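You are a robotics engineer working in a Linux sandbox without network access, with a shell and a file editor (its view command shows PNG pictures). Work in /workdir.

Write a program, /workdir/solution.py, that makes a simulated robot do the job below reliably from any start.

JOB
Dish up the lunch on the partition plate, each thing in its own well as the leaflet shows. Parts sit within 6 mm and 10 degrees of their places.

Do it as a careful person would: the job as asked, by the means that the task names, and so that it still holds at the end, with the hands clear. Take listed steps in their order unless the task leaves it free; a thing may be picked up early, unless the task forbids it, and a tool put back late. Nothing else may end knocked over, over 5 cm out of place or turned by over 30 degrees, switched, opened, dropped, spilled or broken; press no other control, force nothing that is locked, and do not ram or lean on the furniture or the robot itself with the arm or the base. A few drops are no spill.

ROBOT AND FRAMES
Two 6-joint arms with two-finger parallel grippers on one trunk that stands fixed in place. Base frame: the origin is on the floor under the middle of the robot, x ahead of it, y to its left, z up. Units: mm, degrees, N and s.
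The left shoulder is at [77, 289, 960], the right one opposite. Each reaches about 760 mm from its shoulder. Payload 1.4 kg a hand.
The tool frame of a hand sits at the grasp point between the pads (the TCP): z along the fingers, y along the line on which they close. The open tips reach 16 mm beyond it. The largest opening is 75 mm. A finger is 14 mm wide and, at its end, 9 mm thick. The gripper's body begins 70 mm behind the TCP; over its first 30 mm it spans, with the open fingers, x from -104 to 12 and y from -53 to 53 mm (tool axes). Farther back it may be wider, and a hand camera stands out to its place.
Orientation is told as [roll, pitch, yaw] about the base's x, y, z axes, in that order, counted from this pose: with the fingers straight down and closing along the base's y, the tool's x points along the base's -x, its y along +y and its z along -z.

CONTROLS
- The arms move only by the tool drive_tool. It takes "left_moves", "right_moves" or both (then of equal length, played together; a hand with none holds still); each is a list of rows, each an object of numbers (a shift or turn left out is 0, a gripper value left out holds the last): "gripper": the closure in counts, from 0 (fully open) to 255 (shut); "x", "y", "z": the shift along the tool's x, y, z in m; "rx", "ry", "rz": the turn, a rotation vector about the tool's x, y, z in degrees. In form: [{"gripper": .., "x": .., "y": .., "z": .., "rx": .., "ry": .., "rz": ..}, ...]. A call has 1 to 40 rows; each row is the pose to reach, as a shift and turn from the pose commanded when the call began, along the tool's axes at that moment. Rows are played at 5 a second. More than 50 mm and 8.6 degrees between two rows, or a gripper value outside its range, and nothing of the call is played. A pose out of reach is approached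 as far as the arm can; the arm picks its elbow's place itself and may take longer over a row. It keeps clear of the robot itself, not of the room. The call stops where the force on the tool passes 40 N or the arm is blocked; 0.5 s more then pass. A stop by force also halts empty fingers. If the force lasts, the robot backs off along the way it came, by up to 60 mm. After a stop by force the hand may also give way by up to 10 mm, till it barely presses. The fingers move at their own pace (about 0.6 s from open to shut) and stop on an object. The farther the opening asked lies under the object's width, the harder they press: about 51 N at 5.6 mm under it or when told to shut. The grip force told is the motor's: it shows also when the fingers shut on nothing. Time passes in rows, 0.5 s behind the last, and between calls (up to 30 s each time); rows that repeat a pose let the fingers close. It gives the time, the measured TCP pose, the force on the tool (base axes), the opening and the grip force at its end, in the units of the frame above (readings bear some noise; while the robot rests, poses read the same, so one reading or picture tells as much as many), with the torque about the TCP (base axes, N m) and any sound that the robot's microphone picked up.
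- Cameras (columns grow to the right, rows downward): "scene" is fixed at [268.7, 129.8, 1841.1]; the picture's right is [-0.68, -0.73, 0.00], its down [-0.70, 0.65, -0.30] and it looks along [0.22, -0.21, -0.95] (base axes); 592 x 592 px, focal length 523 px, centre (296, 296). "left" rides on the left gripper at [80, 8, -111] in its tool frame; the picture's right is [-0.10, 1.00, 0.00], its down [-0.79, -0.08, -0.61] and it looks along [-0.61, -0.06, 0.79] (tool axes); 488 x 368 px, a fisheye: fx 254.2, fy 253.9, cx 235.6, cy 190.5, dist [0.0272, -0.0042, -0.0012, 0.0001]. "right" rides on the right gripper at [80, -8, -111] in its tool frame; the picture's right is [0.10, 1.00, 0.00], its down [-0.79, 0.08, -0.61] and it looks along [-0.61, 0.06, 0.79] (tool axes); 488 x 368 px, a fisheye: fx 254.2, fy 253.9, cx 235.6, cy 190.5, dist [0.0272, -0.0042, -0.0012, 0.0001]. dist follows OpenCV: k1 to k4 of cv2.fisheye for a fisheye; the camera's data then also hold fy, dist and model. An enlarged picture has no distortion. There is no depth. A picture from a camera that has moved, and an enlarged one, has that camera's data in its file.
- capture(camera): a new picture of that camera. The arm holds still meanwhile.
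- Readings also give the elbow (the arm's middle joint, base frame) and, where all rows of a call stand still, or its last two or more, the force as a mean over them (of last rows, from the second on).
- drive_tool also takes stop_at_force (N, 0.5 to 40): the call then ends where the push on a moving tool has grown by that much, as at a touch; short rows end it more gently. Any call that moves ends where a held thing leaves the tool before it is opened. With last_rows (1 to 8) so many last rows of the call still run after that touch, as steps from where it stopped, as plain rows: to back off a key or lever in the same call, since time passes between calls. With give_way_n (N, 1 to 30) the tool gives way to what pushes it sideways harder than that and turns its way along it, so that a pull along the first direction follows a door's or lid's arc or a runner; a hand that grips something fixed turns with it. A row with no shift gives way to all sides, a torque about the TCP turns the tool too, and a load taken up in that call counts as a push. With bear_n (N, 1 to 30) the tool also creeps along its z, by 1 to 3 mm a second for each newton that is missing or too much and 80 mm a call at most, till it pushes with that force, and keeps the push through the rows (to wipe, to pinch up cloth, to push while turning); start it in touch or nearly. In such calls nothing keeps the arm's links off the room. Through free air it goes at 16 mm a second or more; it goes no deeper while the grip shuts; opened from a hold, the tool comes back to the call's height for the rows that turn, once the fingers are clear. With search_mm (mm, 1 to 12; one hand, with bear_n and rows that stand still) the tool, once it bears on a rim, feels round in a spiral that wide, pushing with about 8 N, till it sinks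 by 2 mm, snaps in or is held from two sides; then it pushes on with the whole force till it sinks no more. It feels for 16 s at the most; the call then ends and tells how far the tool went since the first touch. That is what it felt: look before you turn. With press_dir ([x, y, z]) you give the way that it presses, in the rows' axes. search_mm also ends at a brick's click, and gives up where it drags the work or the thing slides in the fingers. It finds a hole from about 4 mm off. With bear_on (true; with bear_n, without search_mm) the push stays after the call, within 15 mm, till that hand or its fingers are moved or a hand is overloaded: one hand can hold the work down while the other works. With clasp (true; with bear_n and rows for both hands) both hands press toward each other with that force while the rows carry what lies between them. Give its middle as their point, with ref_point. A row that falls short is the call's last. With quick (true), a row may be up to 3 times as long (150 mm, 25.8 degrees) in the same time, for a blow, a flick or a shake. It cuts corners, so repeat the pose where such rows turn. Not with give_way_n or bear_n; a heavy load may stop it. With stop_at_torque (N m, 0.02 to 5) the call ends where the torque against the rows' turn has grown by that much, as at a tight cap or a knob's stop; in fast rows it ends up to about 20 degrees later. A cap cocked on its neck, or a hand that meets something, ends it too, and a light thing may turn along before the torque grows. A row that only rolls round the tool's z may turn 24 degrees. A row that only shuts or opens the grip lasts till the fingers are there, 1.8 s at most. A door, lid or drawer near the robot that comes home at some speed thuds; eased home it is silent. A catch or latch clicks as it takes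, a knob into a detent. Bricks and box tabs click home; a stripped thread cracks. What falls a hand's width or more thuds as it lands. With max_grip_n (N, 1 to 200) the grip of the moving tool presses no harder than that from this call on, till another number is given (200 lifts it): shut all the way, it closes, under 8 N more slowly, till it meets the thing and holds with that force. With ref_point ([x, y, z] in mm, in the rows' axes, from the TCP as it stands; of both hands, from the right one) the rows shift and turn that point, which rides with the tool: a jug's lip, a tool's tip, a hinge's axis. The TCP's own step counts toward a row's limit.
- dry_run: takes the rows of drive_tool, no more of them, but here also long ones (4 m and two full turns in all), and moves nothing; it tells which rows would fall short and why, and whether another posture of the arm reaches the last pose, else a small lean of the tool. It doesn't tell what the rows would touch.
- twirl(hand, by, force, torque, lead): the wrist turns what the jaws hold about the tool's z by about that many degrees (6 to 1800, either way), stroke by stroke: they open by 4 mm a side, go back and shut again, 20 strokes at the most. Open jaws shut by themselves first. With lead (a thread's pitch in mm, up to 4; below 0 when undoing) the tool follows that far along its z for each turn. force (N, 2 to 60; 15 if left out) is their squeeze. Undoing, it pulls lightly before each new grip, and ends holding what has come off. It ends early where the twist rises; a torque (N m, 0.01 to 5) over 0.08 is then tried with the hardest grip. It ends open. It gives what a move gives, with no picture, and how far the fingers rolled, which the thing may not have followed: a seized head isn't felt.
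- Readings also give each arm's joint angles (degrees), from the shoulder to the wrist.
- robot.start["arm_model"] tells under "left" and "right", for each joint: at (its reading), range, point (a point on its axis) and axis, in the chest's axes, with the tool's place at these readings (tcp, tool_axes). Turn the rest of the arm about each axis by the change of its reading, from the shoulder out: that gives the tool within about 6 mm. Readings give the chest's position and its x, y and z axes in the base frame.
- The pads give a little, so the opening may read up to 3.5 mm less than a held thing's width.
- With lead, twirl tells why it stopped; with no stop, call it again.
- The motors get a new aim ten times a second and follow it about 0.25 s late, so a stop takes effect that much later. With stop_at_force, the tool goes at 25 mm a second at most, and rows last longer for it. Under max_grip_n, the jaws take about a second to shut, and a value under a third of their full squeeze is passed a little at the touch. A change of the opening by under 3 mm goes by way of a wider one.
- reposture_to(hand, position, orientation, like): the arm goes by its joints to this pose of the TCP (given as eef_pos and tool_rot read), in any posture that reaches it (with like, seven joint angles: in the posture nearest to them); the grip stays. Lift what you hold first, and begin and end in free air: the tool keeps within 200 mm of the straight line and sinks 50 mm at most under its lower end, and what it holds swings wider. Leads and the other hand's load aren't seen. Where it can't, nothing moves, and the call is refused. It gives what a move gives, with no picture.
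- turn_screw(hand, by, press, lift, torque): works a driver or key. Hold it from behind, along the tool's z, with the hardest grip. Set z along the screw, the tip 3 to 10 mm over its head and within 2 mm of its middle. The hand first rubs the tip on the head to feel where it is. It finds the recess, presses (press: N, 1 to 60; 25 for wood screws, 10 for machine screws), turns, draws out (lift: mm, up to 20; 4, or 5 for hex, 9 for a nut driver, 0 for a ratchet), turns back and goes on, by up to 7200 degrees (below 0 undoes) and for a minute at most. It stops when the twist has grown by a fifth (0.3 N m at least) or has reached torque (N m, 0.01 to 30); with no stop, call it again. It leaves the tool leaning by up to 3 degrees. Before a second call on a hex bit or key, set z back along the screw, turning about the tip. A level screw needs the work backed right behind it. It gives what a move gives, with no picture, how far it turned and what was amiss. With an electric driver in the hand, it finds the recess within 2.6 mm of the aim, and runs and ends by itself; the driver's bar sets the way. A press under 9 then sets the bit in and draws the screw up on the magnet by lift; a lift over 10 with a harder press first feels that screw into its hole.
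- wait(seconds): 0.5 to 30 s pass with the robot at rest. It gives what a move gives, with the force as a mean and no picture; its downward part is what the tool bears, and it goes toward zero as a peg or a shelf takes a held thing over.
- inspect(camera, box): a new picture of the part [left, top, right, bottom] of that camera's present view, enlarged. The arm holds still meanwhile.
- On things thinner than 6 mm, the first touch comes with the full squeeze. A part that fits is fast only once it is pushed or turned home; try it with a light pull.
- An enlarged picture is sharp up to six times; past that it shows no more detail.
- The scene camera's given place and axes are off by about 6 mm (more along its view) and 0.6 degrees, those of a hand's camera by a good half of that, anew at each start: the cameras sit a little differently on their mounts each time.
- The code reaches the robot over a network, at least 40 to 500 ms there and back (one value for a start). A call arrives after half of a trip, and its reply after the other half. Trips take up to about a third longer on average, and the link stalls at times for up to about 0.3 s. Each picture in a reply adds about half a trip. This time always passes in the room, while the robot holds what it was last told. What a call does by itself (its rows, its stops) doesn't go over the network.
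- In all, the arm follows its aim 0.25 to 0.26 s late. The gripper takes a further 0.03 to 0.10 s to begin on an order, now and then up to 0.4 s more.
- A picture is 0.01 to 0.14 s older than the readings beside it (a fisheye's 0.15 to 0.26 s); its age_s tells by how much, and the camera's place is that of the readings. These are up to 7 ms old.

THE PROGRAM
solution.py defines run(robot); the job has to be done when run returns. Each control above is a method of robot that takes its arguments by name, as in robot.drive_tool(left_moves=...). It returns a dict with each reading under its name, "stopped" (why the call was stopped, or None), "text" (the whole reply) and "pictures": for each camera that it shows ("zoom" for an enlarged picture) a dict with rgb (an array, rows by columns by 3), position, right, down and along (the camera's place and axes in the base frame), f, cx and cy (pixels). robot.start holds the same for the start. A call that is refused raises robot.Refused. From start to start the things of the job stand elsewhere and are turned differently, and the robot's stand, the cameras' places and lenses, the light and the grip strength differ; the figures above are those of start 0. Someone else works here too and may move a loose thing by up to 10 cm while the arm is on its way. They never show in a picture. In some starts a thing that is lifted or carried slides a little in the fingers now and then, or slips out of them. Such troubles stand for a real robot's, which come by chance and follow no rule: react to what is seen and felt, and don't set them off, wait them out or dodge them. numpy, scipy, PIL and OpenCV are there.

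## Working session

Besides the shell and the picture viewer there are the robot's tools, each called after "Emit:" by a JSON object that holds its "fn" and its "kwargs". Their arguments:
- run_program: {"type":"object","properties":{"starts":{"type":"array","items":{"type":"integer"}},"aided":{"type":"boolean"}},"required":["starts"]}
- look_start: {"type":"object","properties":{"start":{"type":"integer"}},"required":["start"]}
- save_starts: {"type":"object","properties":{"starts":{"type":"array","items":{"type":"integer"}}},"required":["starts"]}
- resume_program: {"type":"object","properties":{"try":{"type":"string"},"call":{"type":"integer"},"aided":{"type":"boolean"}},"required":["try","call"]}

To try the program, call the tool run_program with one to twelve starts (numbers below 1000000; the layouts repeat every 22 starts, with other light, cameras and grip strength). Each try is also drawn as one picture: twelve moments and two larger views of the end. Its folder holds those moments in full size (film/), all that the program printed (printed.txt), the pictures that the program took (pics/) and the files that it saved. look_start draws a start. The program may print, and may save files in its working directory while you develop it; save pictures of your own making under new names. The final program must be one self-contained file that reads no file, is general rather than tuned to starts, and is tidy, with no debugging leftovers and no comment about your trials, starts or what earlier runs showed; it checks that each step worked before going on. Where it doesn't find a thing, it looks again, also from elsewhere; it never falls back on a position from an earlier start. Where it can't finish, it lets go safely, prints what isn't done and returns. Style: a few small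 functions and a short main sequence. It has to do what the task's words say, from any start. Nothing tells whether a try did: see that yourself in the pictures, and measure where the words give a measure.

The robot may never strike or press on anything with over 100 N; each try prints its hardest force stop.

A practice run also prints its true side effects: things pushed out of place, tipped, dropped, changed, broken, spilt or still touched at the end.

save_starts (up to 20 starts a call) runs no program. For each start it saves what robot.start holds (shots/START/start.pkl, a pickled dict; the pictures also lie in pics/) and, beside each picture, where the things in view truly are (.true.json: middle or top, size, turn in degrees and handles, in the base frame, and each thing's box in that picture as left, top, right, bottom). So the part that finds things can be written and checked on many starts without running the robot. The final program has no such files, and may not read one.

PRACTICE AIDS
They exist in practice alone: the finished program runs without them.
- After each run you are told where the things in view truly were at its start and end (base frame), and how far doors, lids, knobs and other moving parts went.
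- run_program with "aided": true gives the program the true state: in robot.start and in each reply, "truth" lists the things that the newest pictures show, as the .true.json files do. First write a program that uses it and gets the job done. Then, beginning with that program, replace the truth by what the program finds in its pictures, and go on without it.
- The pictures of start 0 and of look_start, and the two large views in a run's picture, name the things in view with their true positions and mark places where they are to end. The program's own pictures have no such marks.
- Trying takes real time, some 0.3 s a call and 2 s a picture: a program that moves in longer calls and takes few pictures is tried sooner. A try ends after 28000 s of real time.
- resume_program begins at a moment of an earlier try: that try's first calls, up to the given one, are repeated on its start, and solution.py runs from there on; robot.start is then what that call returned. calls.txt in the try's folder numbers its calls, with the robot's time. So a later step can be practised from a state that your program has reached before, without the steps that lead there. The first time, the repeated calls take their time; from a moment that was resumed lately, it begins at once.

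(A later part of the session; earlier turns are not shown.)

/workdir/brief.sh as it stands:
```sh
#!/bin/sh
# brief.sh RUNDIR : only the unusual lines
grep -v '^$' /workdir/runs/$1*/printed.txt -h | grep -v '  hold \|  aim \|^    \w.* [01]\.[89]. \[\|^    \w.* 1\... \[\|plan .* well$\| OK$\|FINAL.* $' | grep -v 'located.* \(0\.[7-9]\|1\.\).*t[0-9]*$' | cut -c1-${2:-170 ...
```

```bash
cd /workdir && for s in 8 10 1; do echo == $s; ./brief.sh 013_start$s/../013_start$s/ 2>/dev/null >/dev/null; grep -v '^$' runs/013_start$s/printed.txt | grep -v '  hold \|  aim \|^    \w.* [01]\.[89]. \[\|^    \w.* 1\... \[\|plan .* well$\| OK$\|FINAL.* $' | grep -v 'located.* \(0\.[7-9]\|1\.\).*t[0-9]*$' | uniq | cut -c1-150; done; grep -h 'end, real' runs/013_start2/printed.txt; ls -l --time-style=full-iso runs/013*/printed.txt
```

```text
== 8
[69 143s] sweep
[74 187s] plate [392.7  17.  764.    0.    0.   -0.3] [('left', 13, array([-0.5, -0.7, -0.3, -1.4,  1. , -1.4])), ('right', 13, array([ 0.2, -0.9, -0.
    rasam cup 0.77 [242.2 277.6 768.8] t0 err [ 0.1  0.7 -0.2] t0
rasam cup: stopped in row 1 (left hand): the held thing left the tool; the commanded pose is now the measured one
[128 296s] located rasam cup 1.00 [408.8 183.2 781.8] t0 err [ 0.3  0.3 -0.2] t0 off [-85.   93.3   9.7] NOT
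sesame ball: stopped in row 33 (right hand): the held thing left the tool; the commanded pose is now the measured one
[515 1130s] located sesame ball 0.68 [ 377.5 -224.2  770.5] t0 err [ 2.3 -1.5  4.5] t72
[541 1187s] located sesame ball 0.76 [283.4 157.1 775.5] t24 err [ 0.5  2.3 -2.4] t28 off [1.5 2.2 1.6] NOT
[606 1322s] inspected ['vadai', 'jaggery cake']
[611 1336s] located vadai 0.72 [415.6 155.5 785.9] t0 err [-2.4  0.4  4.2] t0 off [-1.8  4.   3.1] NOT
[634 1369s] located vadai 0.83 [413. 153. 783.] t20 err [-2.   1.6  1.6] t0 off [-4.4  1.2  0.5] NOT
[655 1404s] located vadai 0.82 [412.9 153.4 784.3] t20 err [-1.8  1.1  2.9] t0 off [-4.2  1.7  1.8] NOT
[677 1439s] located vadai 0.68 [422.4 150.2 783.5] t5 err [-0.1  0.3  1.7] t0 off [ 5.5 -1.1  0.6] NOT
[699 1471s] located vadai 0.69 [413.3 153.9 785.5] t18 err [-3.8  1.8  4. ] t0 off [-4.2  2.4  2.9] NOT
[722 1511s] located vadai 0.75 [413.3 154.4 782.3] t19 err [-0.9  1.1  1.3] t0 off [-3.3  2.7  0.2] NOT
[748 1557s] located vadai 0.82 [413.4 154.5 782.2] t0 err [1.  0.1 0.9] t0 off [-3.4  2.7 -0.2] NOT
[772 1591s] located vadai 0.73 [412.4 151.4 784.8] t0 err [-1.3  1.1  3.5] t0 off [-4.7 -0.3  2.4] NOT
[796 1624s] located vadai 0.75 [412.8 153.4 782.7] t18 err [-1.7  1.   1.4] t0 off [-4.2  1.6  0.3] NOT
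[819 1659s] located jaggery cake 0.83 [347.7 155.5 782.3] t0 err [-1.1  0.1  5.1] t0 off [5.4 4.7 5.1] NOT
[842 1700s] located jaggery cake 0.81 [341.  154.  781.8] t12 err [0.8 0.6 4.6] t0 off [-1.6  3.3  4.6] NOT
Not done: the vadai is not seen in its well.
[866 1738s] end, real 1525s cpu 164s
FINAL vadai [-7.4  2.6 -1.1] tilt 0  BAD
== 10
[69 157s] sweep
[75 202s] located tumbler 0.65 [731.9 130.6 764.3] t84 err [-2.2  0.5 -0.7] t85
[80 223s] plate [495.1  76.5 764.    0.    0.    1.1] [('left', 14, array([ 0.8, -0.5, -0.5, -0.7,  1.1, -2.1])), ('right', 14, array([ 1.6, -0.9, -0.
    rasam cup 0.76 [369.4 324.9 767.3] t0 
    tumbler 0.65 [731.9 130.6 764.3] t84 err [-2.2  0.5 -0.7] t85
tumbler: no grip has room and is in reach
[220 553s] located tumbler 0.64 [731.1 132.3 764.5] t84 err [-3.   3.9 -0.5] t85
tumbler: no grip has room and is in reach
[227 580s] located tumbler 0.64 [731.3 131.9 764.8] t84 err [-3.2  2.8 -0.2] t85
tumbler: no grip has room and is in reach
[235 607s] located tumbler 0.65 [730.6 132.2 765.6] t84 err [-3.6  4.   0.6] t85
tumbler: no grip has room and is in reach
[242 633s] located tumbler 0.62 [731.8 131.8 763.9] t84 err [-2.2  3.7 -1.1] t85
tumbler: no grip has room and is in reach
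[250 659s] located tumbler 0.66 [731.8 131.3 764.2] t84 err [-2.3  3.5 -0.8] t85
tumbler: no grip has room and is in reach
[257 686s] located tumbler 0.67 [731.9 131.8 764.2] t84 err [-2.3  3.9 -0.8] t85
tumbler: no grip has room and is in reach
[265 712s] located tumbler 0.59 [731.9 131.  764.3] t84 err [-2.2  3.  -0.7] t85
tumbler: no grip has room and is in reach
[272 736s] located tumbler 0.65 [731.6 131.9 764.8] t84 err [-2.6  3.7 -0.2] t85
tumbler: no grip has room and is in reach
[365 946s]   plan right [ 516.4 -334.5  767.5] [-0. -0. 60.] rest [-100.  -95.    0.] 0
[388 991s] located vadai 0.98 [397.2 -20.6 771.8] t0 err [ 0.8  0.7 -2. ] t0 off [-126.6 -230.3    7.3] NOT
[477 1202s] located vadai 0.79 [512.6 214.2 783.2] t10 err [-1.3 -0.2  1.5] t0 off [-6.6  0.9  0.4] NOT
[532 1318s] located jaggery cake 0.86 [437.5 209.7 782. ] t0 err [-2.9  0.5  4.7] t0 off [-4.1  0.1  4.7] NOT
[656 1596s] inspected ['tumbler']
[661 1614s] located tumbler 0.62 [731.9 131.5 764.7] t84 err [-3.4  2.5 -0.2] t85
tumbler: no grip has room and is in reach
[669 1640s] located tumbler 0.64 [731.7 131.2 763.9] t84 err [-2.9  2.6 -1.1] t85
tumbler: no grip has room and is in reach
[676 1665s] located tumbler 0.64 [732.2 131.5 763. ] t84 err [-2.4  3.2 -2. ] t85
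tumbler: no grip has room and is in reach
[684 1691s] located tumbler 0.61 [732.9 131.2 763.8] t83 err [-1.6  3.2 -1.2] t85
tumbler: no grip has room and is in reach
[691 1715s] located tumbler 0.67 [732.2 131.3 764.1] t84 err [-2.5  2.8 -0.9] t85
tumbler: no grip has room and is in reach
[698 1739s] located tumbler 0.63 [732.  131.8 764.4] t84 err [-2.6  3.8 -0.6] t85
tumbler: no grip has room and is in reach
[706 1764s] located tumbler 0.62 [731.7 131.4 764.5] t84 err [-2.8  3.4 -0.5] t85
tumbler: no grip has room and is in reach
[714 1790s] located tumbler 0.67 [733.1 131.3 762.6] t84 err [-1.6  3.5 -2.4] t85
tumbler: no grip has room and is in reach
[721 1816s] located tumbler 0.58 [732.  131.4 764.2] t84 err [-2.5  3.7 -0.8] t85
tumbler: no grip has room and is in reach
Not done: the tumbler is not seen in its well.
[724 1834s] end, real 1539s cpu 223s
FINAL tumbler [140.7 193.  -26.8] tilt 85  BAD
== 1
[68 143s] sweep
[68 143s] plate [396.4  39.  764.   -0.   -0.  -95.3] [('left', 13, array([-1.2, -0.4, -0.6, -1.2,  1.2, -0.8])), ('right', 14, array([-1.1, -0.7, -0.
    tumbler 0.79 [570.3 258.1 785.8] t0 err [-3.  -0.  -1.2] t0
[363 799s] located jaggery cake 0.88 [531.9  79.7 762.7] t7 err [-2.3  1.7  1.6] t0 off [-2.4 -3.7  1.6] NOT
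jaggery cake: stopped in row 1 (left hand): the held thing left the tool; the commanded pose is now the measured one
[377 829s] located jaggery cake 0.80 [530.1  76.2 764.5] t10 err [-3.3  1.6  3.5] t0 off [ 0.8 -5.5  3.5] NOT
[401 876s] located jaggery cake 0.70 [534.3  75.4 760.5] t14 err [-1.7  1.6 -0.7] t0 off [ 1.5 -0.8 -0.7] NOT
jaggery cake: it is not where it was
[410 900s] located jaggery cake 0.76 [529.6  75.9 767.2] t0 err [-6.5  2.1  6. ] t0 off [ 1.4 -5.6  6. ] NOT
jaggery cake: stopped in row 4 (left hand): the held thing left the tool; the commanded pose is now the measured one
[482 1052s] located jaggery cake 0.74 [530.8  74.5 777.5] t3 err [-1.1 -1.2  0.1] t0 off [ 4.1 -3.5  0.1] NOT
[505 1105s] located jaggery cake 0.87 [531.6  80.4 777.9] t0 err [-2.5  1.6  0.8] t0 off [-3.7 -3.5  0.8] NOT
[528 1141s] located jaggery cake 0.86 [531.9  79.8 779.2] t9 err [-2.2  1.4  2.1] t0 off [-3.5 -3.1  2.1] NOT
[620 1347s] located sesame ball 0.60 [536.3 137.5 772.9] t28 err [-4.9  1.3  4.1] t0 off [-0.6 -4.5  4.1] NOT
[644 1397s] located sesame ball 0.62 [542.4 133.9 771.7] t21 err [ 1.2  0.2 -1.2] t30 off [2.  1.9 2.8] NOT
[671 1454s] located sesame ball 0.61 [540.9 134.  768.9] t21 err [-0.6 -0.2 -0. ] t0 off [ 2.6  0.1 -0. ] NOT
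[721 1562s] located sesame ball 0.58 [271.8 162.4 774.2] t16 err [-1.   0.2  1.3] t0 off [ 0.  -0.1  1.3] NOT
[755 1622s] inspected ['jaggery cake']
[760 1644s] end, real 1418s cpu 157s
FINAL jaggery cake [4.3 5.7 0. ] tilt 0  BAD
[2221 5370s] end, real 4331s cpu 661s
-rw-r--r-- 1 agent agent 18410 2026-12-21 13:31:08.263943253 +0000 runs/013_start1/printed.txt
-rw-r--r-- 1 agent agent 17045 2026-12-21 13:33:08.319943253 +0000 runs/013_start10/printed.txt
-rw-r--r-- 1 agent agent 26052 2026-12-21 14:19:29.151943253 +0000 runs/013_start2/printed.txt
-rw-r--r-- 1 agent agent 20653 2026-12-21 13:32:55.059943253 +0000 runs/013_start8/printed.txt
```

```bash
cd /workdir; ls; wc -l src/*.py; cat build.sh; cat src/a_geometry.py src/b_view.py
```

```text
brief.sh
build.sh
exp
pics
runs
shots
show.sh
solution.py
src
start0
tmp
  151 src/a_geometry.py
  216 src/b_view.py
  122 src/c_plate.py
  245 src/d_things.py
  158 src/e_plan.py
  121 src/f_arm.py
  223 src/g_table.py
  161 src/h_job.py
 1397 total
#!/bin/sh
# ./build.sh        -> final solution.py ;  ./build.sh dev [extra.py] -> with logging
cd /workdir; cat src/*.py > solution.py
if [ "$1" = dev ]; then cat exp/dev.py $2 >> solution.py; fi
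python3 -c "import ast;ast.parse(open('solution.py').read())" && wc -l solution.py
"""Dish up the lunch on the partition plate, in the order and the wells that the leaflet shows.

The hand cameras find the plate and the things, and the plate serves to calibrate both arms.
Each thing is then looked at, moved by the best-suited hand and grip, and looked at again.
Lengths are in mm and angles in degrees; a pose is a 4 x 4 matrix in the base frame.
"""
from contextlib import suppress
from copy import copy
from dataclasses import dataclass, replace
from itertools import product

import cv2
import numpy as np
from numpy.linalg import inv, norm
from scipy import ndimage
from scipy.optimize import least_squares
from scipy.spatial.transform import Rotation


class Mishap(Exception):
    """A step did not go as meant."""


# ---------------------------------------------------------------- geometry

def shift(x=0.0, y=0.0, z=0.0):
    pose = np.eye(4)
    pose[:3, 3] = x, y, z
    return pose


def twist(step):
    """The pose(s) given by a shift and a rotation vector."""
    step = np.asarray(step, float)
    pose = np.tile(np.eye(4), step.shape[:-1] + (1, 1))
    turns = Rotation.from_rotvec(step[..., 3:].reshape(-1, 3), degrees=True)
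    pose[..., :3, :3] = turns.as_matrix().reshape(step.shape[:-1] + (3, 3))
    pose[..., :3, 3] = step[..., :3]
    return pose


def untwist(pose):
    return np.r_[pose[:3, 3], Rotation.from_matrix(pose[:3, :3]).as_rotvec(degrees=True)]


def gap(pose, other):
    """How far two poses are apart, in mm and in degrees."""
    return norm(untwist(inv(pose) @ other).reshape(2, 3), axis=1)


def turn(axis, degrees):
    """The turn(s) about the axis 'x', 'y' or 'z'."""
    return twist(np.multiply.outer(degrees, np.eye(6)[3 + "xyz".index(axis)]))


def carry(pose, points):
    """Points given in the frame of the pose(s), told in the frame outside."""
    return points @ np.swapaxes(pose[..., :3, :3], -1, -2) + pose[..., None, :3, 3]


def bearing(vector):
    return np.degrees(np.arctan2(vector[..., 1], vector[..., 0]))


def slant(pose):
    return np.degrees(np.arccos(np.clip(pose[..., 2, 2], -1, 1)))


def wrap(degrees):
    return (degrees + 180) % 360 - 180


def circle(radius, z=0.0, x=0.0, y=0.0, count=32):
    angles = np.linspace(0, 2 * np.pi, count, endpoint=False)
    return np.c_[x + radius * np.cos(angles), y + radius * np.sin(angles), np.full(count, z)]


def lathe(*profile):
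    """Points on a round body, from pairs of radius and height."""
    return np.vstack([circle(radius, z) for radius, z in profile])


def block(*ranges):
    return np.array(list(product(*ranges)), float)


# ---------------------------------------------------------------- the arms' build

SHOULDERS = {"left": np.array([60.0, 300, 960]), "right": np.array([60.0, -300, 960])}
SHOULDER_OUT, UPPER_ARM, FOREARM, WRIST_LINK = 20.0, 264.0, 252.3, 73.9
WRIST = np.array([-44, 0, -166.4])  # in the tool frame
ELBOW_CRANK = 13.76
DOWN = np.diag([-1.0, 1, -1, 1])
UP = np.array([0.0, 0, 1])
OPEN = 75.0


def tool_pose(position, roll=0, pitch=0, yaw=0):
    return shift(*position) @ turn("z", yaw) @ turn("y", pitch) @ turn("x", roll) @ DOWN


class Posture:
    """The arm's joints for one pose of the tool or a stack of them."""

    def __init__(self, hand, tool):
        self.fingers, back = tool[..., :3, 2], -tool[..., :3, 0]
        self.wrist = tool[..., :3, :3] @ WRIST + tool[..., :3, 3]
        arm = self.wrist - SHOULDERS[hand]
        self.out = arm * [1, 1, 0] / norm(arm[..., :2], axis=-1, keepdims=True)
        self.side = np.cross(UP, self.out)
        lean = np.arctan2(np.sum(self.fingers * self.out, -1), -self.fingers[..., 2])
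        self.hinge = self.out * np.cos(lean)[..., None] + UP * np.sin(lean)[..., None]
        self.shoulder = SHOULDERS[hand] + SHOULDER_OUT * self.out
        self.forearm_end = self.wrist + WRIST_LINK * np.cross(self.hinge, self.side)
        span = self.forearm_end - self.shoulder
        self.stretch = norm(span, axis=-1)
        bend = np.arccos(np.clip((self.stretch ** 2 - UPPER_ARM ** 2 - FOREARM ** 2) / (2 * UPPER_ARM * FOREARM), -1, 1))
        rise = (np.arctan2(np.sum(span * self.out, -1), span[..., 2])
                - np.arctan2(FOREARM * np.sin(bend), UPPER_ARM + FOREARM * np.cos(bend)))
        self.elbow = self.shoulder + UPPER_ARM * (self.out * np.sin(rise)[..., None] + UP * np.cos(rise)[..., None])
        self.bend = np.degrees(bend)
        self.pitch = 180 - np.degrees(rise + bend + lean) - ELBOW_CRANK
        self.sway = np.degrees(np.arcsin(np.sum(self.fingers * self.side, -1)))
        self.roll = np.degrees(np.arctan2(-np.sum(np.cross(self.hinge, back) * self.fingers, -1),
                                          np.sum(self.hinge * back, -1)))

    def strain(self):
        """0 at ease, 1 at the edge of what the arm does safely."""
        stretched = np.clip((self.stretch - 440) / 40, 0, 1)
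        return np.max([(self.stretch - 470) / 36, (abs(self.pitch) - 74 + 12 * stretched) / 10,
                       (abs(self.sway) - 60) / 20, (abs(self.roll) - 100) / 14, (self.bend - 140) / 15,
                       0 * stretched], axis=0)

    def axes(self):
        """For each joint, a point on its axis and the direction of that."""
        return [(self.shoulder - SHOULDER_OUT * self.out, UP + 0 * self.out), (self.shoulder, self.side),
                (self.elbow, self.side), (self.forearm_end, self.side), (self.wrist, self.hinge), (self.wrist, self.fingers)]

    def loads(self):
        """The torque of the arm's own weight on each joint, in N m."""
        masses = [(0, self.shoulder), (1.5, (self.shoulder + self.elbow) / 2), (1.0, (self.elbow + self.forearm_end) / 2),
                  (0.5, self.forearm_end), (0.4, self.wrist), (0.7, self.wrist + 76 * self.fingers)]
        return [-9.81e-3 * np.sum(sum(kg * (at - point) for kg, at in masses[joint:]) @ np.cross(np.eye(3), UP) * axis, -1)
                for joint, (point, axis) in enumerate(self.axes())]


def finger(opening, side):
    """The corners of one finger in the tool frame."""
    sections = [(16, -5.5, 2.7), (0, -18.5, 6), (-32, -44, 21), (-47, -69, 24), (-70, -96, 25)]
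    return np.array([(x, side * (opening / 2 + y), z) for z, rear, thick in sections
                     for x, y in ((6, 0), (6, thick), (rear, 0), (rear, 2.7))], float)


# ---------------------------------------------------------------- pictures

TONES = np.array([[1 / 3, 1, 0], [1 / 3, -1, 1], [1 / 3, 0, -1]], np.float32)  # brightness, red-green, green-blue


def told_camera(picture):
    axes = np.transpose([picture[key] for key in ("right", "down", "along")])
    return twist([*picture["position"], *Rotation.from_matrix(axes).as_rotvec(degrees=True)])


class View:
    """A picture of a hand camera, with the poses that the camera and the tool truly had."""

    def __init__(self, picture, arm):
        self.lens, self.arm, self.read, self.white = picture, arm, arm.read, arm.white
        self.place()
        self.light = cv2.GaussianBlur(picture["rgb"].astype(np.float32) + 15, (0, 0), 0.7)
        self.free = np.zeros(self.light.shape[:2], np.uint8)
        cv2.circle(self.free, (int(picture["cx"]), int(picture["cy"])), 268, 1, -1)
        for part in finger(arm.opening, 1), finger(arm.opening, -1), block((-20, 9), (-50, 50), (-72, -100)):
            self.hide(carry(self.tool, part), 5)
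        self.free[[0, -1]] = self.free[:, [0, -1]] = 0

    def place(self):
        """Set the true poses by the arm's present calibration."""
        self.tool = self.arm.calibration.tool(self.read)
        self.camera = self.tool @ self.arm.calibration.mount

    def hide(self, points, margin=0):
        hull = cv2.convexHull(self.pixels(points).astype(np.int32))
        cv2.fillConvexPoly(self.free, hull, 0)
        cv2.polylines(self.free, [hull], True, 0, 2 * margin + 1)

    def pixels(self, points):
        seen = (points - self.camera[:3, 3]) @ self.camera[:3, :3]
        off_axis = np.hypot(seen[..., 0], seen[..., 1]) + 1e-9
        angle = np.arctan2(off_axis, seen[..., 2])
        scale = angle * np.polyval([*self.lens["dist"][::-1], 1], np.minimum(angle, 1.3) ** 2) / off_axis
        return (seen[..., :2] * scale[..., None] * (self.lens["f"], self.lens["fy"])
                + (self.lens["cx"] - 0.5, self.lens["cy"] - 0.5))

    def tones(self, points):
        """The colours, against the plate's steel, of those of the points that are in sight."""
        light, free = self.sample(self.pixels(points)[None])
        return np.log(light[free]) @ TONES - self.white

    def sample(self, pixels):
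        """The colours at a sheet of pixels, and whether the hand leaves them in sight."""
        pixels = pixels.astype(np.float32)
        return (cv2.remap(self.light, pixels, None, cv2.INTER_LINEAR, borderMode=cv2.BORDER_REPLICATE),
                cv2.remap(self.free, pixels, None, cv2.INTER_NEAREST) > 0)


def sharpness(ray):
    """How finely a camera at the end of that ray shows a level patch: 1 from 200 mm straight above."""
    return np.maximum(ray[..., 2], 0) * 200 ** 2 / norm(ray, axis=-1) ** 3


class Grid:
    """A level patch of the room, cut into square cells."""

    def __init__(self, low, high, cell=3.0):
        self.low, self.cell = np.array(low, float), cell
        self.xy = np.stack(np.meshgrid(*(np.arange(a, b, cell) for a, b in zip(low, high)), indexing="ij"), -1)

    def window(self, middle, reach):
        return tuple(slice(a, b + 1) for a, b in zip(self.index(middle - reach), self.index(middle + reach)))

    def seen(self, view, z, cells=...):
        """The picture as from straight above, for things at that height, and how sharp it is there."""
        points = np.insert(self.xy[cells], 2, z, axis=-1)
        light, free = view.sample(view.pixels(points))
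        ray = view.camera[:3, 3] - points
        return cv2.transform(np.log(light), TONES.T) - view.white, free * sharpness(ray)

    def kernel(self, radius):
        """Offsets from a middle cell, as complex numbers."""
        steps = np.arange(-int(radius / self.cell), int(radius / self.cell) + 1) * self.cell
        return steps[:, None] + 1j * steps

    def index(self, points):
        cells = np.round((points[..., :2] - self.low) / self.cell).astype(int)
        return tuple(np.clip(cells[..., axis], 0, self.xy.shape[axis] - 1) for axis in (0, 1))

    def peaks(self, score, spacing, count):
        """The places of the best local maxima."""
        top = (score == ndimage.maximum_filter(score, int(2 * spacing / self.cell) + 1)) & (score > 0)
        return self.xy[top][np.argsort(-score[top])[:count]]


def correlate(image, kernel):
    return cv2.filter2D(image.astype(np.float32), -1, kernel.astype(np.float32), borderType=cv2.BORDER_CONSTANT)


def ring_score(grid, tone, free, radius):
    """How well edges run round each cell at that radius (up to 1), and the share of the ring in sight."""
    slope = np.gradient(tone, axis=0) + 1j * np.gradient(tone, axis=1)
    free = cv2.erode(free.astype(np.uint8), np.ones((3, 3)))
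    edges = free * (slope ** 2).sum(-1) / ((abs(slope) ** 2).sum(-1) + 0.025 ** 2)
    offsets = grid.kernel(radius + 6)
    ring = np.exp(-0.5 * ((abs(offsets) - radius) / 2) ** 2)
    ring /= ring.sum()
    facing = ring * np.exp(2j * np.angle(offsets))
    share = correlate(free, ring)
    return (correlate(edges.real, facing.real) + correlate(edges.imag, facing.imag)) / np.maximum(share, 0.6), share


# ---------------------------------------------------------------- fitting shapes to edges

def hollow_edge(tones):
    """The plate's wells are darker than its top."""
    return np.gradient(tones[..., 0] - tones[..., 1] / 3, axis=1) * 30


def any_edge(tones):
    return norm(np.gradient(tones, axis=1) * [0.5, 1, 1], axis=-1) * 22


def blue_edge(tones):
    return np.gradient(tones[..., 1] + tones[..., 2], axis=1) * 12


def bright_line(tones):
    """A steel rim."""
    light = np.pad(tones[..., 0] - tones[..., 1] / 2 - tones[..., 2] / 2, ((0, 0), (4, 4)), "edge")
    return (light[:, 4:-4] - (light[:, :-8] + light[:, 8:]) / 2) * 5


@dataclass
class Curve:
    """A flat loop on a body or, if solid, the silhouette of a convex cloud of points."""
    points: np.ndarray
    response: callable
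    clarity: float = 1.0  # the share of it that a good picture shows as an edge
    solid: bool = False
    elevations: tuple = (-90, 90)  # from which it shows, in the body's frame

    def shows(self, view, pose):
        eye = (inv(pose) @ view.camera)[:3, 3] - self.points.mean(0)
        return self.elevations[0] <= np.degrees(np.arcsin(eye[2] / norm(eye))) <= self.elevations[1]

    def trace(self, view, pose):
        """Points along the curve as this view shows it, and the way that it runs there."""
        points = self.points
        if self.solid:
            pixels = view.pixels(carry(pose, points)).astype(np.float32)
            corners = points[cv2.convexHull(pixels, clockwise=True, returnPoints=False)[:, 0]]
            corners = np.vstack([corners, corners[:1]])
            run = np.r_[0, np.cumsum(norm(np.diff(view.pixels(carry(pose, corners)), axis=0), axis=1))]
            marks = np.linspace(0, run[-1], 48, endpoint=False)
            points = np.stack([np.interp(marks, run, column) for column in corners.T], 1)
        return points, np.roll(points, -1, 0) - np.roll(points, 1, 0)


def match_edges(view, pose, curves, reach, drift=0.0):
    """For points on the curves: the nearest clear edge across them, within `reach` pixels."""
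    steps = np.arange(-reach - 2, reach + 2.1, 0.5)
    found = [np.zeros((0, 8))]
    for curve in (curve for curve in curves if curve.shows(view, pose)):
        points, ways = curve.trace(view, pose)
        pixels = view.pixels(carry(pose, points))
        along = view.pixels(carry(pose, points + ways / 100)) - pixels
        across = np.c_[-along[:, 1], along[:, 0]] / (norm(along, axis=1, keepdims=True) + 1e-9)
        light, free = view.sample(drift + pixels[:, None] + steps[:, None] * across[:, None])
        response = curve.response(light / light.mean(1, keepdims=True) @ TONES)
        clear = np.clip(response, 0, None)
        best = (clear / (clear + 1) * np.exp(-0.5 * (steps / reach) ** 2))[:, 2:-2].argmax(1) + 2
        rows = np.arange(len(points))
        for _ in range(2):
            uphill = np.argmax([response[rows, best + k] for k in (-1, 0, 1)], axis=0) - 1
            best = np.clip(best + uphill, 1, len(steps) - 2)
        before, peak, after = (response[rows, best + k] for k in (-1, 0, 1))
        offset = steps[best] + 0.25 * np.clip((after - before) / np.maximum(2 * peak - before - after, 1e-6), -2, 2)
        matches = np.c_[points, across, offset, np.clip(peak, 0, 1), np.full(len(rows), curve.clarity)]
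        found.append(matches[free[:, len(steps) // 2]])
    found = np.vstack(found)
    return found[:, :3], found[:, 3:5], *found[:, 5:].T


@dataclass
class Fit:
    pose: np.ndarray
    score: float  # near 1 if the edges are as clear as they should be
    count: int  # of the points in sight


def fit(views, start, curves, leeway, reaches=(8, 6, 4, 3, 2, 2)):
    """Shift and turn a body onto its edges. Several views may each drift by a few pixels to agree."""
    pose, nudges, drifts = start, twist(np.eye(6) * 0.01), np.zeros(2 * len(views))
    stiffness = np.diag(4.0 / np.square(np.r_[leeway, drifts + (2.5 if len(views) > 1 else 0.01)]))
    for reach in reaches:
        matches = []
        for view, drift, own in zip(views, drifts.reshape(-1, 2), np.eye(len(views))):
            points, across, *match = match_edges(view, pose, curves, reach, drift)
            moved = view.pixels(carry(pose @ nudges, points)) - view.pixels(carry(pose, points))
            matches.append((np.c_[(moved * across).sum(-1).T * 100, np.kron(own, across)], *match))
        slopes, offsets, weights, expected = map(np.concatenate, zip(*matches))
        pull, step = stiffness @ np.r_[untwist(inv(pose) @ start), -drifts], np.zeros(len(stiffness))
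        for width in reach, reach / 3, reach / 5:
            trust = slopes.T * weights / (1 + ((offsets - slopes @ step) / width) ** 2)
            step = np.linalg.solve(trust @ slopes + stiffness, trust @ offsets + pull)
        pose, drifts = pose @ twist(step[:6]), drifts + step[6:]
    met = weights @ np.exp(-0.5 * ((offsets - slopes @ step) / 0.8) ** 2)
    return Fit(pose, met / max(expected.sum(), 16) * np.exp(-np.mean(drifts ** 2) / 50), len(offsets))


def fit_widely(views, guess, curves, leeway, enough, tries, reaches=(8, 6, 4, 3, 2, 2)):
    """The best of the fits from the guess and from starts round it, tried till one scores enough."""
    fits = []
    for step in np.random.default_rng(0).normal(size=(tries, 6)) * leeway * np.arange(tries).clip(0, 1)[:, None]:
        fits.append(fit(views, guess @ twist(step), curves, 2 * np.array(leeway), reaches))
        if fits[-1].score > enough:
            break
    return max(fits, key=lambda found: found.score)
```

```bash
cd /workdir; cat src/c_plate.py src/d_things.py
```

```text
# ---------------------------------------------------------------- the plate

TABLE_TOP, MAT_TOP, PLATE_TOP, WELL_DEPTH = 740.0, 750.0, 764.0, 10.0
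PLATE_HALF = np.array([135.0, 180])
WELLS = {  # x (away from the spoon's slot), y and radius, in the plate's frame
    "dal": (99.3, 144, 27.7), "rasam": (99.3, 72, 27.7), "greens": (99.3, 0, 27.7), "curd": (99.3, -72, 27.7),
    "tumbler": (99.3, -144, 27.7), "rice": (-12.5, 0, 52.6), "spice": (25.4, -135, 29.2), "cashew": (-50.5, -135, 29.2),
    "vadai": (25.4, 135, 31.7), "cake": (-50.5, 135, 31.7), "left ball": (-112, 135, 17.7), "right ball": (-112, -135, 17.7)}
SLOT = (-112, 0)


def plate_curves():
    wells = [Curve(circle(radius, 0, x, y, int(radius)), hollow_edge) for x, y, radius in WELLS.values()]
    bend = circle(19.3, count=16)
    corners = np.vstack([np.roll(bend, -4 * k, 0)[:5] + [*(PLATE_HALF - 18) * signs, 0]
                         for k, signs in enumerate([(1, 1), (-1, 1), (-1, -1), (1, -1)])])
    border = np.vstack([np.linspace(a, b, int(norm(b - a) / 9) + 1, endpoint=False)
                        for a, b in zip(corners, np.roll(corners, -1, 0))])
    return wells + [Curve(border[::-1], hollow_edge)]


PLATE_CURVES = plate_curves()


def level(pose):
    """The plate's pose with its height and levelness put right."""
    return shift(*pose[:2, 3], PLATE_TOP) @ turn("z", bearing(pose[:3, 0]))


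def fit_plate(view, guess, tries=6):
    """The plate as one view shows it, or None."""
    found = fit_widely([view], guess, PLATE_CURVES, [9, 9, 9, 3, 3, 3], 0.75, tries, (14, 10, 7, 5, 3, 2, 2))
    return found if found.score > 0.55 and found.count > 150 else None


def steel_colour(views, plate):
    points = carry(plate, block(np.arange(-120, 121, 10), np.arange(-160, 161, 10), [0]))
    return np.median(np.vstack([view.tones(points) + view.white for view in views]), axis=0)


def search_plate(view):
    """Look for the pattern of the wells anywhere in a view. Gives the plate, or None."""
    grid = Grid((150, -400), (800, 400))
    tone, sharp = grid.seen(view, PLATE_TOP)
    rings = {radius: ndimage.maximum_filter(ring_score(grid, tone, sharp > 0, radius)[0], 7)
             for radius in {well[2] for well in WELLS.values()}}
    guesses = []
    for yaw in range(0, 360, 5):
        score = sum(rings[radius][grid.index(grid.xy[::2, ::2] + carry(turn("z", yaw), np.array([[x, y, 0]]))[0, :2])]
                    for x, y, radius in WELLS.values())
        x, y = grid.xy[::2, ::2].reshape(-1, 2)[score.argmax()]
        guesses.append((score.max(), x, y, yaw))
    fits = [fit_plate(view, shift(x, y, PLATE_TOP) @ turn("z", yaw), 4) for _, x, y, yaw in sorted(guesses)[-4:]]
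    return max(filter(None, fits), key=lambda found: found.score, default=None)


# ---------------------------------------------------------------- calibration

FINGERTIPS = [Curve(np.array([(x, side * (OPEN / 2 + 0.3 + y), z) for x, y, z in (
    (5.7, 0, 16), (5.7, 2.7, 16), (-5.5, 0, 16), (-5.5, 2.7, 16), (5.7, 0, -6), (5.7, 6.7, -6), (-23.4, 0, -6))]),
    hollow_edge, solid=True) for side in (1, -1)]


class Calibration:
    """How a hand and its camera truly stand, against what the motors read."""
    USUAL = np.r_[np.zeros(6), 0.05, 0.11, 0.5, 0.64, np.zeros(9)]
    SPREAD = np.r_[[2.5] * 6, 0.05, 0.08, 0.2, 0.2, [3.5] * 3, [0.4] * 3, [1.5] * 3]

    def __init__(self, hand, told_mount, changes=0.0):
        self.hand, self.told_mount = hand, told_mount
        self.offsets, self.sag, mount, self.base = np.split(self.USUAL + self.SPREAD * changes, [6, 10, 16])
        self.mount = told_mount @ twist(mount)

    def tool(self, read):
        """Where the tool truly stands when the motors read that pose, or each of a stack."""
        posture, error = Posture(self.hand, read), shift(*self.base)
        for (point, axis), offset, sag, load in zip(posture.axes(), self.offsets, [0, *self.sag, 0], posture.loads()):
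            joint = twist(np.concatenate([point, axis * (offset + sag * load)[..., None]], -1))
            joint[..., :3, 3] -= (joint[..., :3, :3] @ point[..., None])[..., 0]
            error = error @ joint
        return error @ read

    def reading(self, true):
        """What the motors read when the tool truly stands so."""
        read = true
        for _ in range(3):
            read = true @ inv(self.tool(read)) @ read
        return read


@dataclass
class Sighting:
    """What one picture measures in its camera's frame: the plate's pose and the place of the TCP."""
    read: np.ndarray
    plate: np.ndarray
    tcp: np.ndarray


def sight(view, plate):
    masked, view.free = view.free, np.ones_like(view.free)
    tool = fit([view], view.tool, FINGERTIPS, [5, 5, 5, 0.01, 0.01, 0.01], (10, 7, 5, 3, 2, 2))
    view.free = masked
    tcp = (inv(view.camera) @ tool.pose)[:3, 3] if tool.score > 0.5 else np.full(3, np.nan)
    return Sighting(view.read, inv(view.camera) @ plate, tcp)


def calibrate(arms, plate):
    """Put right the calibration of these arms, and give the plate's pose, so that all sightings agree."""
    def misfit(values):
        moved, errors = plate @ twist([*values[:2], 0, 0, 0, values[2]]), [values[3:]]
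        for arm, changes in zip(arms, np.split(values[3:], len(arms))):
            arm.calibration = trial = Calibration(arm.hand, arm.calibration.told_mount, changes)
            for seen, tool in zip(arm.sightings, trial.tool(np.array([seen.read for seen in arm.sightings]))):
                error = untwist(inv(tool) @ moved @ inv(trial.mount @ seen.plate)) / np.repeat([0.8, 0.22], 3)
                errors += [error / (1 + error @ error / 25) ** 0.4, np.nan_to_num(inv(trial.mount)[:3, 3] - seen.tcp)]
        return np.concatenate(errors)

    values = least_squares(misfit, np.zeros(3 + len(arms) * len(Calibration.USUAL)), ftol=1e-3, max_nfev=15).x
    misfit(values)
    return plate @ twist([*values[:2], 0, 0, 0, values[2]])


# ---------------------------------------------------------------- the things

def likeness(tones, colour):
    spread = np.array([0.42, 0.05, 0.05]) + np.abs(colour) * [0, 0.12, 0.3]
    return np.exp((tones - np.float32(colour)) ** 2 @ np.float32(-0.5 / spread ** 2))


@dataclass(eq=False)
class Kind:
    """A sort of thing. Its frame has z up and its origin in the middle of its underside."""
    name: str
    colour: tuple  # of its patch, against steel
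    patch: np.ndarray  # points on its upper face
    curves: list
    radius: float
    height: float
    face: float  # the height of its round outline
    grips: np.ndarray  # poses of the tool in its frame
    width: float  # between the fingers
    opening: float  # to reach round it
    squeeze: float
    length: float = 0.0  # along y, beyond the radius

    def body(self):
        ring = lathe((0.8 * self.radius, 0), (self.radius, self.face), (0.7 * self.radius, self.height))[::2]
        return np.vstack([ring + [0, y, 0] for y in {-self.length, 0, self.length}])

    def middle(self, pose):
        return pose[:3, 3] + pose[:3, 2] * self.height / 2


def grip(height, tilt, depth):
    """The tool, leaning by `tilt`, on a body's axis at `height`, with the fingertips `depth` below that."""
    sin, cos = abs(np.sin(np.radians(tilt))), abs(np.cos(np.radians(tilt)))
    x = max(0.0, 6 - depth / (sin + cos))
    z = max(0.0, 16 - (depth - (6 - x) * sin) / cos)
    return shift(z=height) @ turn("y", -tilt) @ DOWN @ shift(-x * np.sign(tilt), 0, -z)


def grips(height, depth, tilts=(-25, -12, 0, 10, 20, 25, 30, 35, 40, 45, 50)):
    return np.array([grip(height, tilt, depth) for tilt in tilts])


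def side_grips(height, tilts, across=0.0, along=-6.0):
    return shift(z=height) @ turn("y", -np.array(tilts)) @ DOWN @ shift(across, 0, along)


def disc(inner, outer, z):
    return lathe(*((radius, z) for radius in np.linspace(inner, outer, 4)))


def pillow(radius, bulge, height):
    """A round, flat body with a rounded edge."""
    return lathe(*((radius - bulge + bulge * np.cos(angle), height / 2 * (1 + np.sin(angle)))
                   for angle in np.linspace(-np.pi / 2, np.pi / 2, 9)))


def rim(radius, z, clarity=0.9):
    return Curve(circle(radius, z, count=64), bright_line, clarity, elevations=(0, 90))


def cup(name, colour, radius, face, depth):
    return Kind(name, colour, disc(3, 17, face - 6), [rim(radius, face)], 29, face + 0.7, face,
                grips(face - 1, depth), width=57, opening=73, squeeze=25)


def sweet(name, colour, bulge, height):
    return Kind(name, colour, disc(9, 20, height - 4), [Curve(pillow(26.8, bulge, height), any_edge, 0.8, solid=True)],
                27, height, height / 2, grips(height / 2, height / 2 - 2.5), width=53, opening=69, squeeze=14)


DAL = cup("dal cup", (-0.65, 0.29, 1.15), 27.55, 37.6, 16)
RASAM = cup("rasam cup", (-0.77, 0.56, 0.29), 27.55, 37.6, 16)
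GREENS = cup("greens cup", (-0.78, -0.26, 0.41), 27.55, 37.6, 16)
CURD = cup("curd cup", (0.08, -0.01, 0), 27.55, 37.6, 16)
SPICE = cup("spice powder cup", (-0.33, 0.21, 0.31), 28.1, 25, 11.5)
CASHEW = cup("cashew cup", (-0.03, 0.12, 0.3), 28.1, 25, 11.5)
VADAI = sweet("vadai", (-0.15, 0.25, 0.5), 11.5, 19.4)
CAKE = sweet("jaggery cake", (-0.57, 0.3, 0.16), 3.5, 16)
BALL = Kind(
    "sesame ball", (-0.6, 0.04, 0.03), disc(2, 10, 20),
    [Curve(np.vstack([pillow(15.8, 15.8, 32), lathe((11.9, 0), (17, 13))]), any_edge, 0.7, solid=True), rim(17, 13, 0.6)],
    17, 32, 16, grips(16, 8), width=32, opening=49, squeeze=12)
RICE = Kind(
    "rice bowl", (0.05, 0, 0.02), disc(5, 38, 35), [rim(56.8, 41.3, 0.8), Curve(circle(47.7, 30.5), any_edge, 0.4)],
    58, 42, 41, np.concatenate([shift(0, side * 55.5, 38) @ turn("x", -side * 12) @ grips(0, 6) for side in (1, -1)]),
    width=2, opening=20, squeeze=200)
TUMBLER = Kind(
    "tumbler", (-0.28, 0.04, 0.02), disc(3, 17, 70),
    [rim(28, 75.2), Curve(lathe((23, 0), (28.2, 75.5)), any_edge, 0.65, solid=True, elevations=(-90, 35)),
     Curve(circle(23), any_edge, 0.6, elevations=(-90, 0))],
    29, 75.5, 75,
    np.concatenate([grips(72, 15, (-35, -20, 0, 10, 20, 30, 40, 50)), side_grips(60, (-65, -50, 55, 60, 65, 70)),
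                    side_grips(38, (-130, -110, -90, -70, -50, 70, 90, 110, 120, 130)), side_grips(16, (120, 130, 135)),
                    side_grips(11, range(132, 145, 3), -2.5, -10.5)]),
    width=52, opening=71, squeeze=25)
HANDLE = shift(0, -18, 8)  # where the spoon is held
SPOON = Kind(
    "spoon", (-0.46, -0.35, -0.34), block((-3, 0, 3), np.arange(-55, 1, 5), [11]),
    [Curve(block((-5.6, 5.6), (-63, 8.8), (1.3, 12.9)), blue_edge, 0.8, solid=True),
     Curve(circle(1, 7.6) * [14.2, 19.7, 1] + [0, 44, 0], any_edge, 0.7)],
    11, 15, 8, np.concatenate([HANDLE @ turn("z", yaw) @ grips(1, 5, (-15, 0, 15, 25, 35, 45)) for yaw in (90, -90)]),
    width=11, opening=40, squeeze=25, length=53)

LYING = shift(z=25.7) @ turn("y", 86) @ shift(z=-36)  # the tumbler on its side, its mouth toward +x


@dataclass(eq=False)
class Thing:
    kind: Kind
    well: np.ndarray  # its place in the plate's frame
    under: object = None  # the thing that it is to be stacked on
    pose: np.ndarray = None
    score: float = 0.0  # how clearly it was last seen
    placed: bool = False

    def middle(self):
        return self.kind.middle(self.pose)


def lunch():
    """The leaflet's steps, in their order."""
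    steps = [(DAL, "dal"), (RASAM, "rasam"), (GREENS, "greens"), (CURD, "curd"), (TUMBLER, "tumbler"), (RICE, "rice"),
             (SPICE, "spice"), (CASHEW, "cashew"), (VADAI, "vadai"), (CAKE, "cake")]
    things = [Thing(kind, shift(*WELLS[well][:2], -WELL_DEPTH)) for kind, well in steps]
    things += [Thing(under.kind, under.well @ shift(z=under.kind.height), under) for under in things[-2:]]
    things += [Thing(SPOON, shift(*SLOT, -WELL_DEPTH))]
    return things + [Thing(BALL, shift(*WELLS[well][:2], -WELL_DEPTH)) for well in ("left ball", "right ball")]


# ---------------------------------------------------------------- finding things

def is_lying(kind, pose):
    return kind is TUMBLER and slant(pose) > 45


def best_views(views, kind, pose, count=3):
    """The sharpest of the views that have the thing in sight."""
    outline = carry(pose, circle(min(kind.radius, 30), kind.face, count=12))
    worth = [sharpness(view.camera[:3, 3] - outline[0]) * max(len(view.tones(outline)) - 7, 0) for view in views]
    return [views[k] for k in np.argsort(worth)[::-1][:count] if worth[k] > max(0.3, 0.25 * max(worth))]


def colour_match(views, kind, pose):
    patch = carry(pose, 42 * UP[None]) + disc(3, 14, 12) if is_lying(kind, pose) else carry(pose, kind.patch)
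    tones = np.vstack([view.tones(patch) for view in views])
    return likeness(tones.mean(0), kind.colour) if len(tones) else 0.0


def fit_resting(views, kind, guess):
    """Fit a thing near a guessed pose, in each way that it may rest there."""
    if kind is SPOON:
        starts = [guess, guess @ shift(y=-27) @ turn("z", 180) @ shift(y=27)]
        fits = [fit_widely(views, start, kind.curves, [6, 6, 2, 1, 0.01, 8], 0.9, 3) for start in starts]
    elif is_lying(kind, guess):
        ground = shift(*kind.middle(guess)) @ turn("z", bearing(guess[:3, 2])) @ shift(z=-25.7)
        fits = [fit_widely(views, ground @ turn("z", yaw) @ LYING, kind.curves, [3, 7, 10, 9, 1, 0.01], 1.0, 10)
                for yaw in (0, 180)]
    else:
        face, down = shift(*carry(guess, UP[None] * kind.face)[0]), shift(z=-kind.face)
        fits = [fit(views, face @ down, kind.curves, [12, 12, 6, 0.01, 0.01, 0.01])]
        for yaw in range(0, 360, 90) if 0.1 < fits[0].score < 1.03 else ():
            start = face @ turn("z", yaw) @ turn("y", min(18, 500 / kind.radius)) @ down
            fits.append(fit(views, start, kind.curves, [12, 12, 6, 10, 10, 0.01]))
            fits[-1].score -= 0.08
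    return max(fits, key=lambda found: found.score)


def examine(views, kind, guess):
    """The fit of a thing near a guessed pose, scored by its edges, its colour and its height."""
    views = best_views(views, kind, guess)
    if not views:
        return Fit(guess, 0.0, 0)
    found = fit_resting(views, kind, guess)
    sunk = max(TABLE_TOP - 6 - carry(found.pose, kind.body())[:, 2].min(), 0)
    found.score *= colour_match(views, kind, found.pose) ** 0.5 * np.exp(-(sunk / 10) ** 2)
    return found


class Scan:
    """Maps over a patch of the table that tell where each kind of thing may be."""

    def __init__(self, views, grid):
        self.views, self.grid, self.layers = views, grid, {}

    def layer(self, z):
        """For each view: the cells that it shows well, their colours at that height, and how sharp they are."""
        if z not in self.layers:
            windows = [self.grid.window(view.camera[:2, 3] + [60, 0], 330) for view in self.views]
            self.layers[z] = [(cells, *self.grid.seen(view, z, cells)) for view, cells in zip(self.views, windows)
                              if min(self.grid.xy[cells].shape[:2]) > 10]
        return self.layers[z]

    def blend(self, z, rate):
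        """The mean over the views, the sharpest counting most, of what `rate` makes of each."""
        total, weight = np.zeros((2, *self.grid.xy.shape[:2]))
        for cells, tone, sharp in self.layer(z):
            score, sure = rate(tone, sharp > 0)
            total[cells] += score * (sure * sharp) ** 2
            weight[cells] += (sure * sharp) ** 2
        return total / (weight + 0.005)

    def shade(self, z, colour):
        return self.blend(z, lambda tone, free: (likeness(tone, colour), free))

    def round_places(self, kind, zones):
        """Where a ring of the thing's size has its colour inside."""
        def rate(tone, free):
            ring, share = ring_score(self.grid, tone, free, kind.radius - 1)
            patch = abs(self.grid.kernel(kind.radius)) <= 0.6 * kind.radius
            colour = correlate(tone * free[..., None], patch) / np.maximum(correlate(free, patch), 1)[..., None]
            return cv2.dilate(ring * likeness(colour, kind.colour), np.ones((3, 3))), share > 0.7

        floors = TABLE_TOP, MAT_TOP, PLATE_TOP
        scores = [cv2.GaussianBlur(self.blend(round((floor + kind.face) / 4) * 4, rate), (0, 0), 1) for floor in floors]
        return [shift(*xy, floors[np.argmax(scores, 0)[self.grid.index(xy)]])
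                for zone in zones for xy in self.grid.peaks(np.max(scores, 0) * zone - 0.03, 20, 5)]

    def long_places(self, colour, z, half_width, half_length, zones):
        """Where, and which way, a bar of that colour lies between two stretches of another."""
        match = self.shade(z, colour)
        yaws, scores = np.arange(0, 180, 15), []
        for yaw in yaws:
            at = self.grid.kernel(half_length + half_width + 20) * np.exp(-1j * np.radians(yaw))
            bars = [(abs(at.real) < half_length) & (abs(at.imag - side * (half_width + 14)) < (6 if side else half_width))
                    for side in (0, 1, -1)]
            inside, left, right = (correlate(match, bar / bar.sum()) for bar in bars)
            scores.append(inside - np.maximum(left, right))
        return [shift(*xy) @ turn("z", yaws[np.argmax(scores, 0)[self.grid.index(xy)]])
                for zone in zones for xy in self.grid.peaks(np.max(scores, 0) * zone - 0.1, 40, 3)]

    def guesses(self, kind, zones):
        """The likeliest poses of a thing in each of the zones, which are masks over the grid."""
        if kind is SPOON:
            return [place @ turn("z", 90) @ shift(0, 27, MAT_TOP)
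                    for place in self.long_places(kind.colour, MAT_TOP + 8, 6, 33, zones)]
        lying = self.long_places((0, 0, 0.01), TABLE_TOP + 36, 20, 30, zones) if kind is TUMBLER else []
        return self.round_places(kind, zones) + [place @ shift(z=TABLE_TOP + 3) @ LYING for place in lying]


def overlap(kind, pose, other):
    apart = abs(kind.middle(pose) - other.middle())
    return norm(apart[:2]) < 0.75 * (kind.radius + other.kind.radius) and apart[2] < 0.35 * (kind.height + other.kind.height)
```

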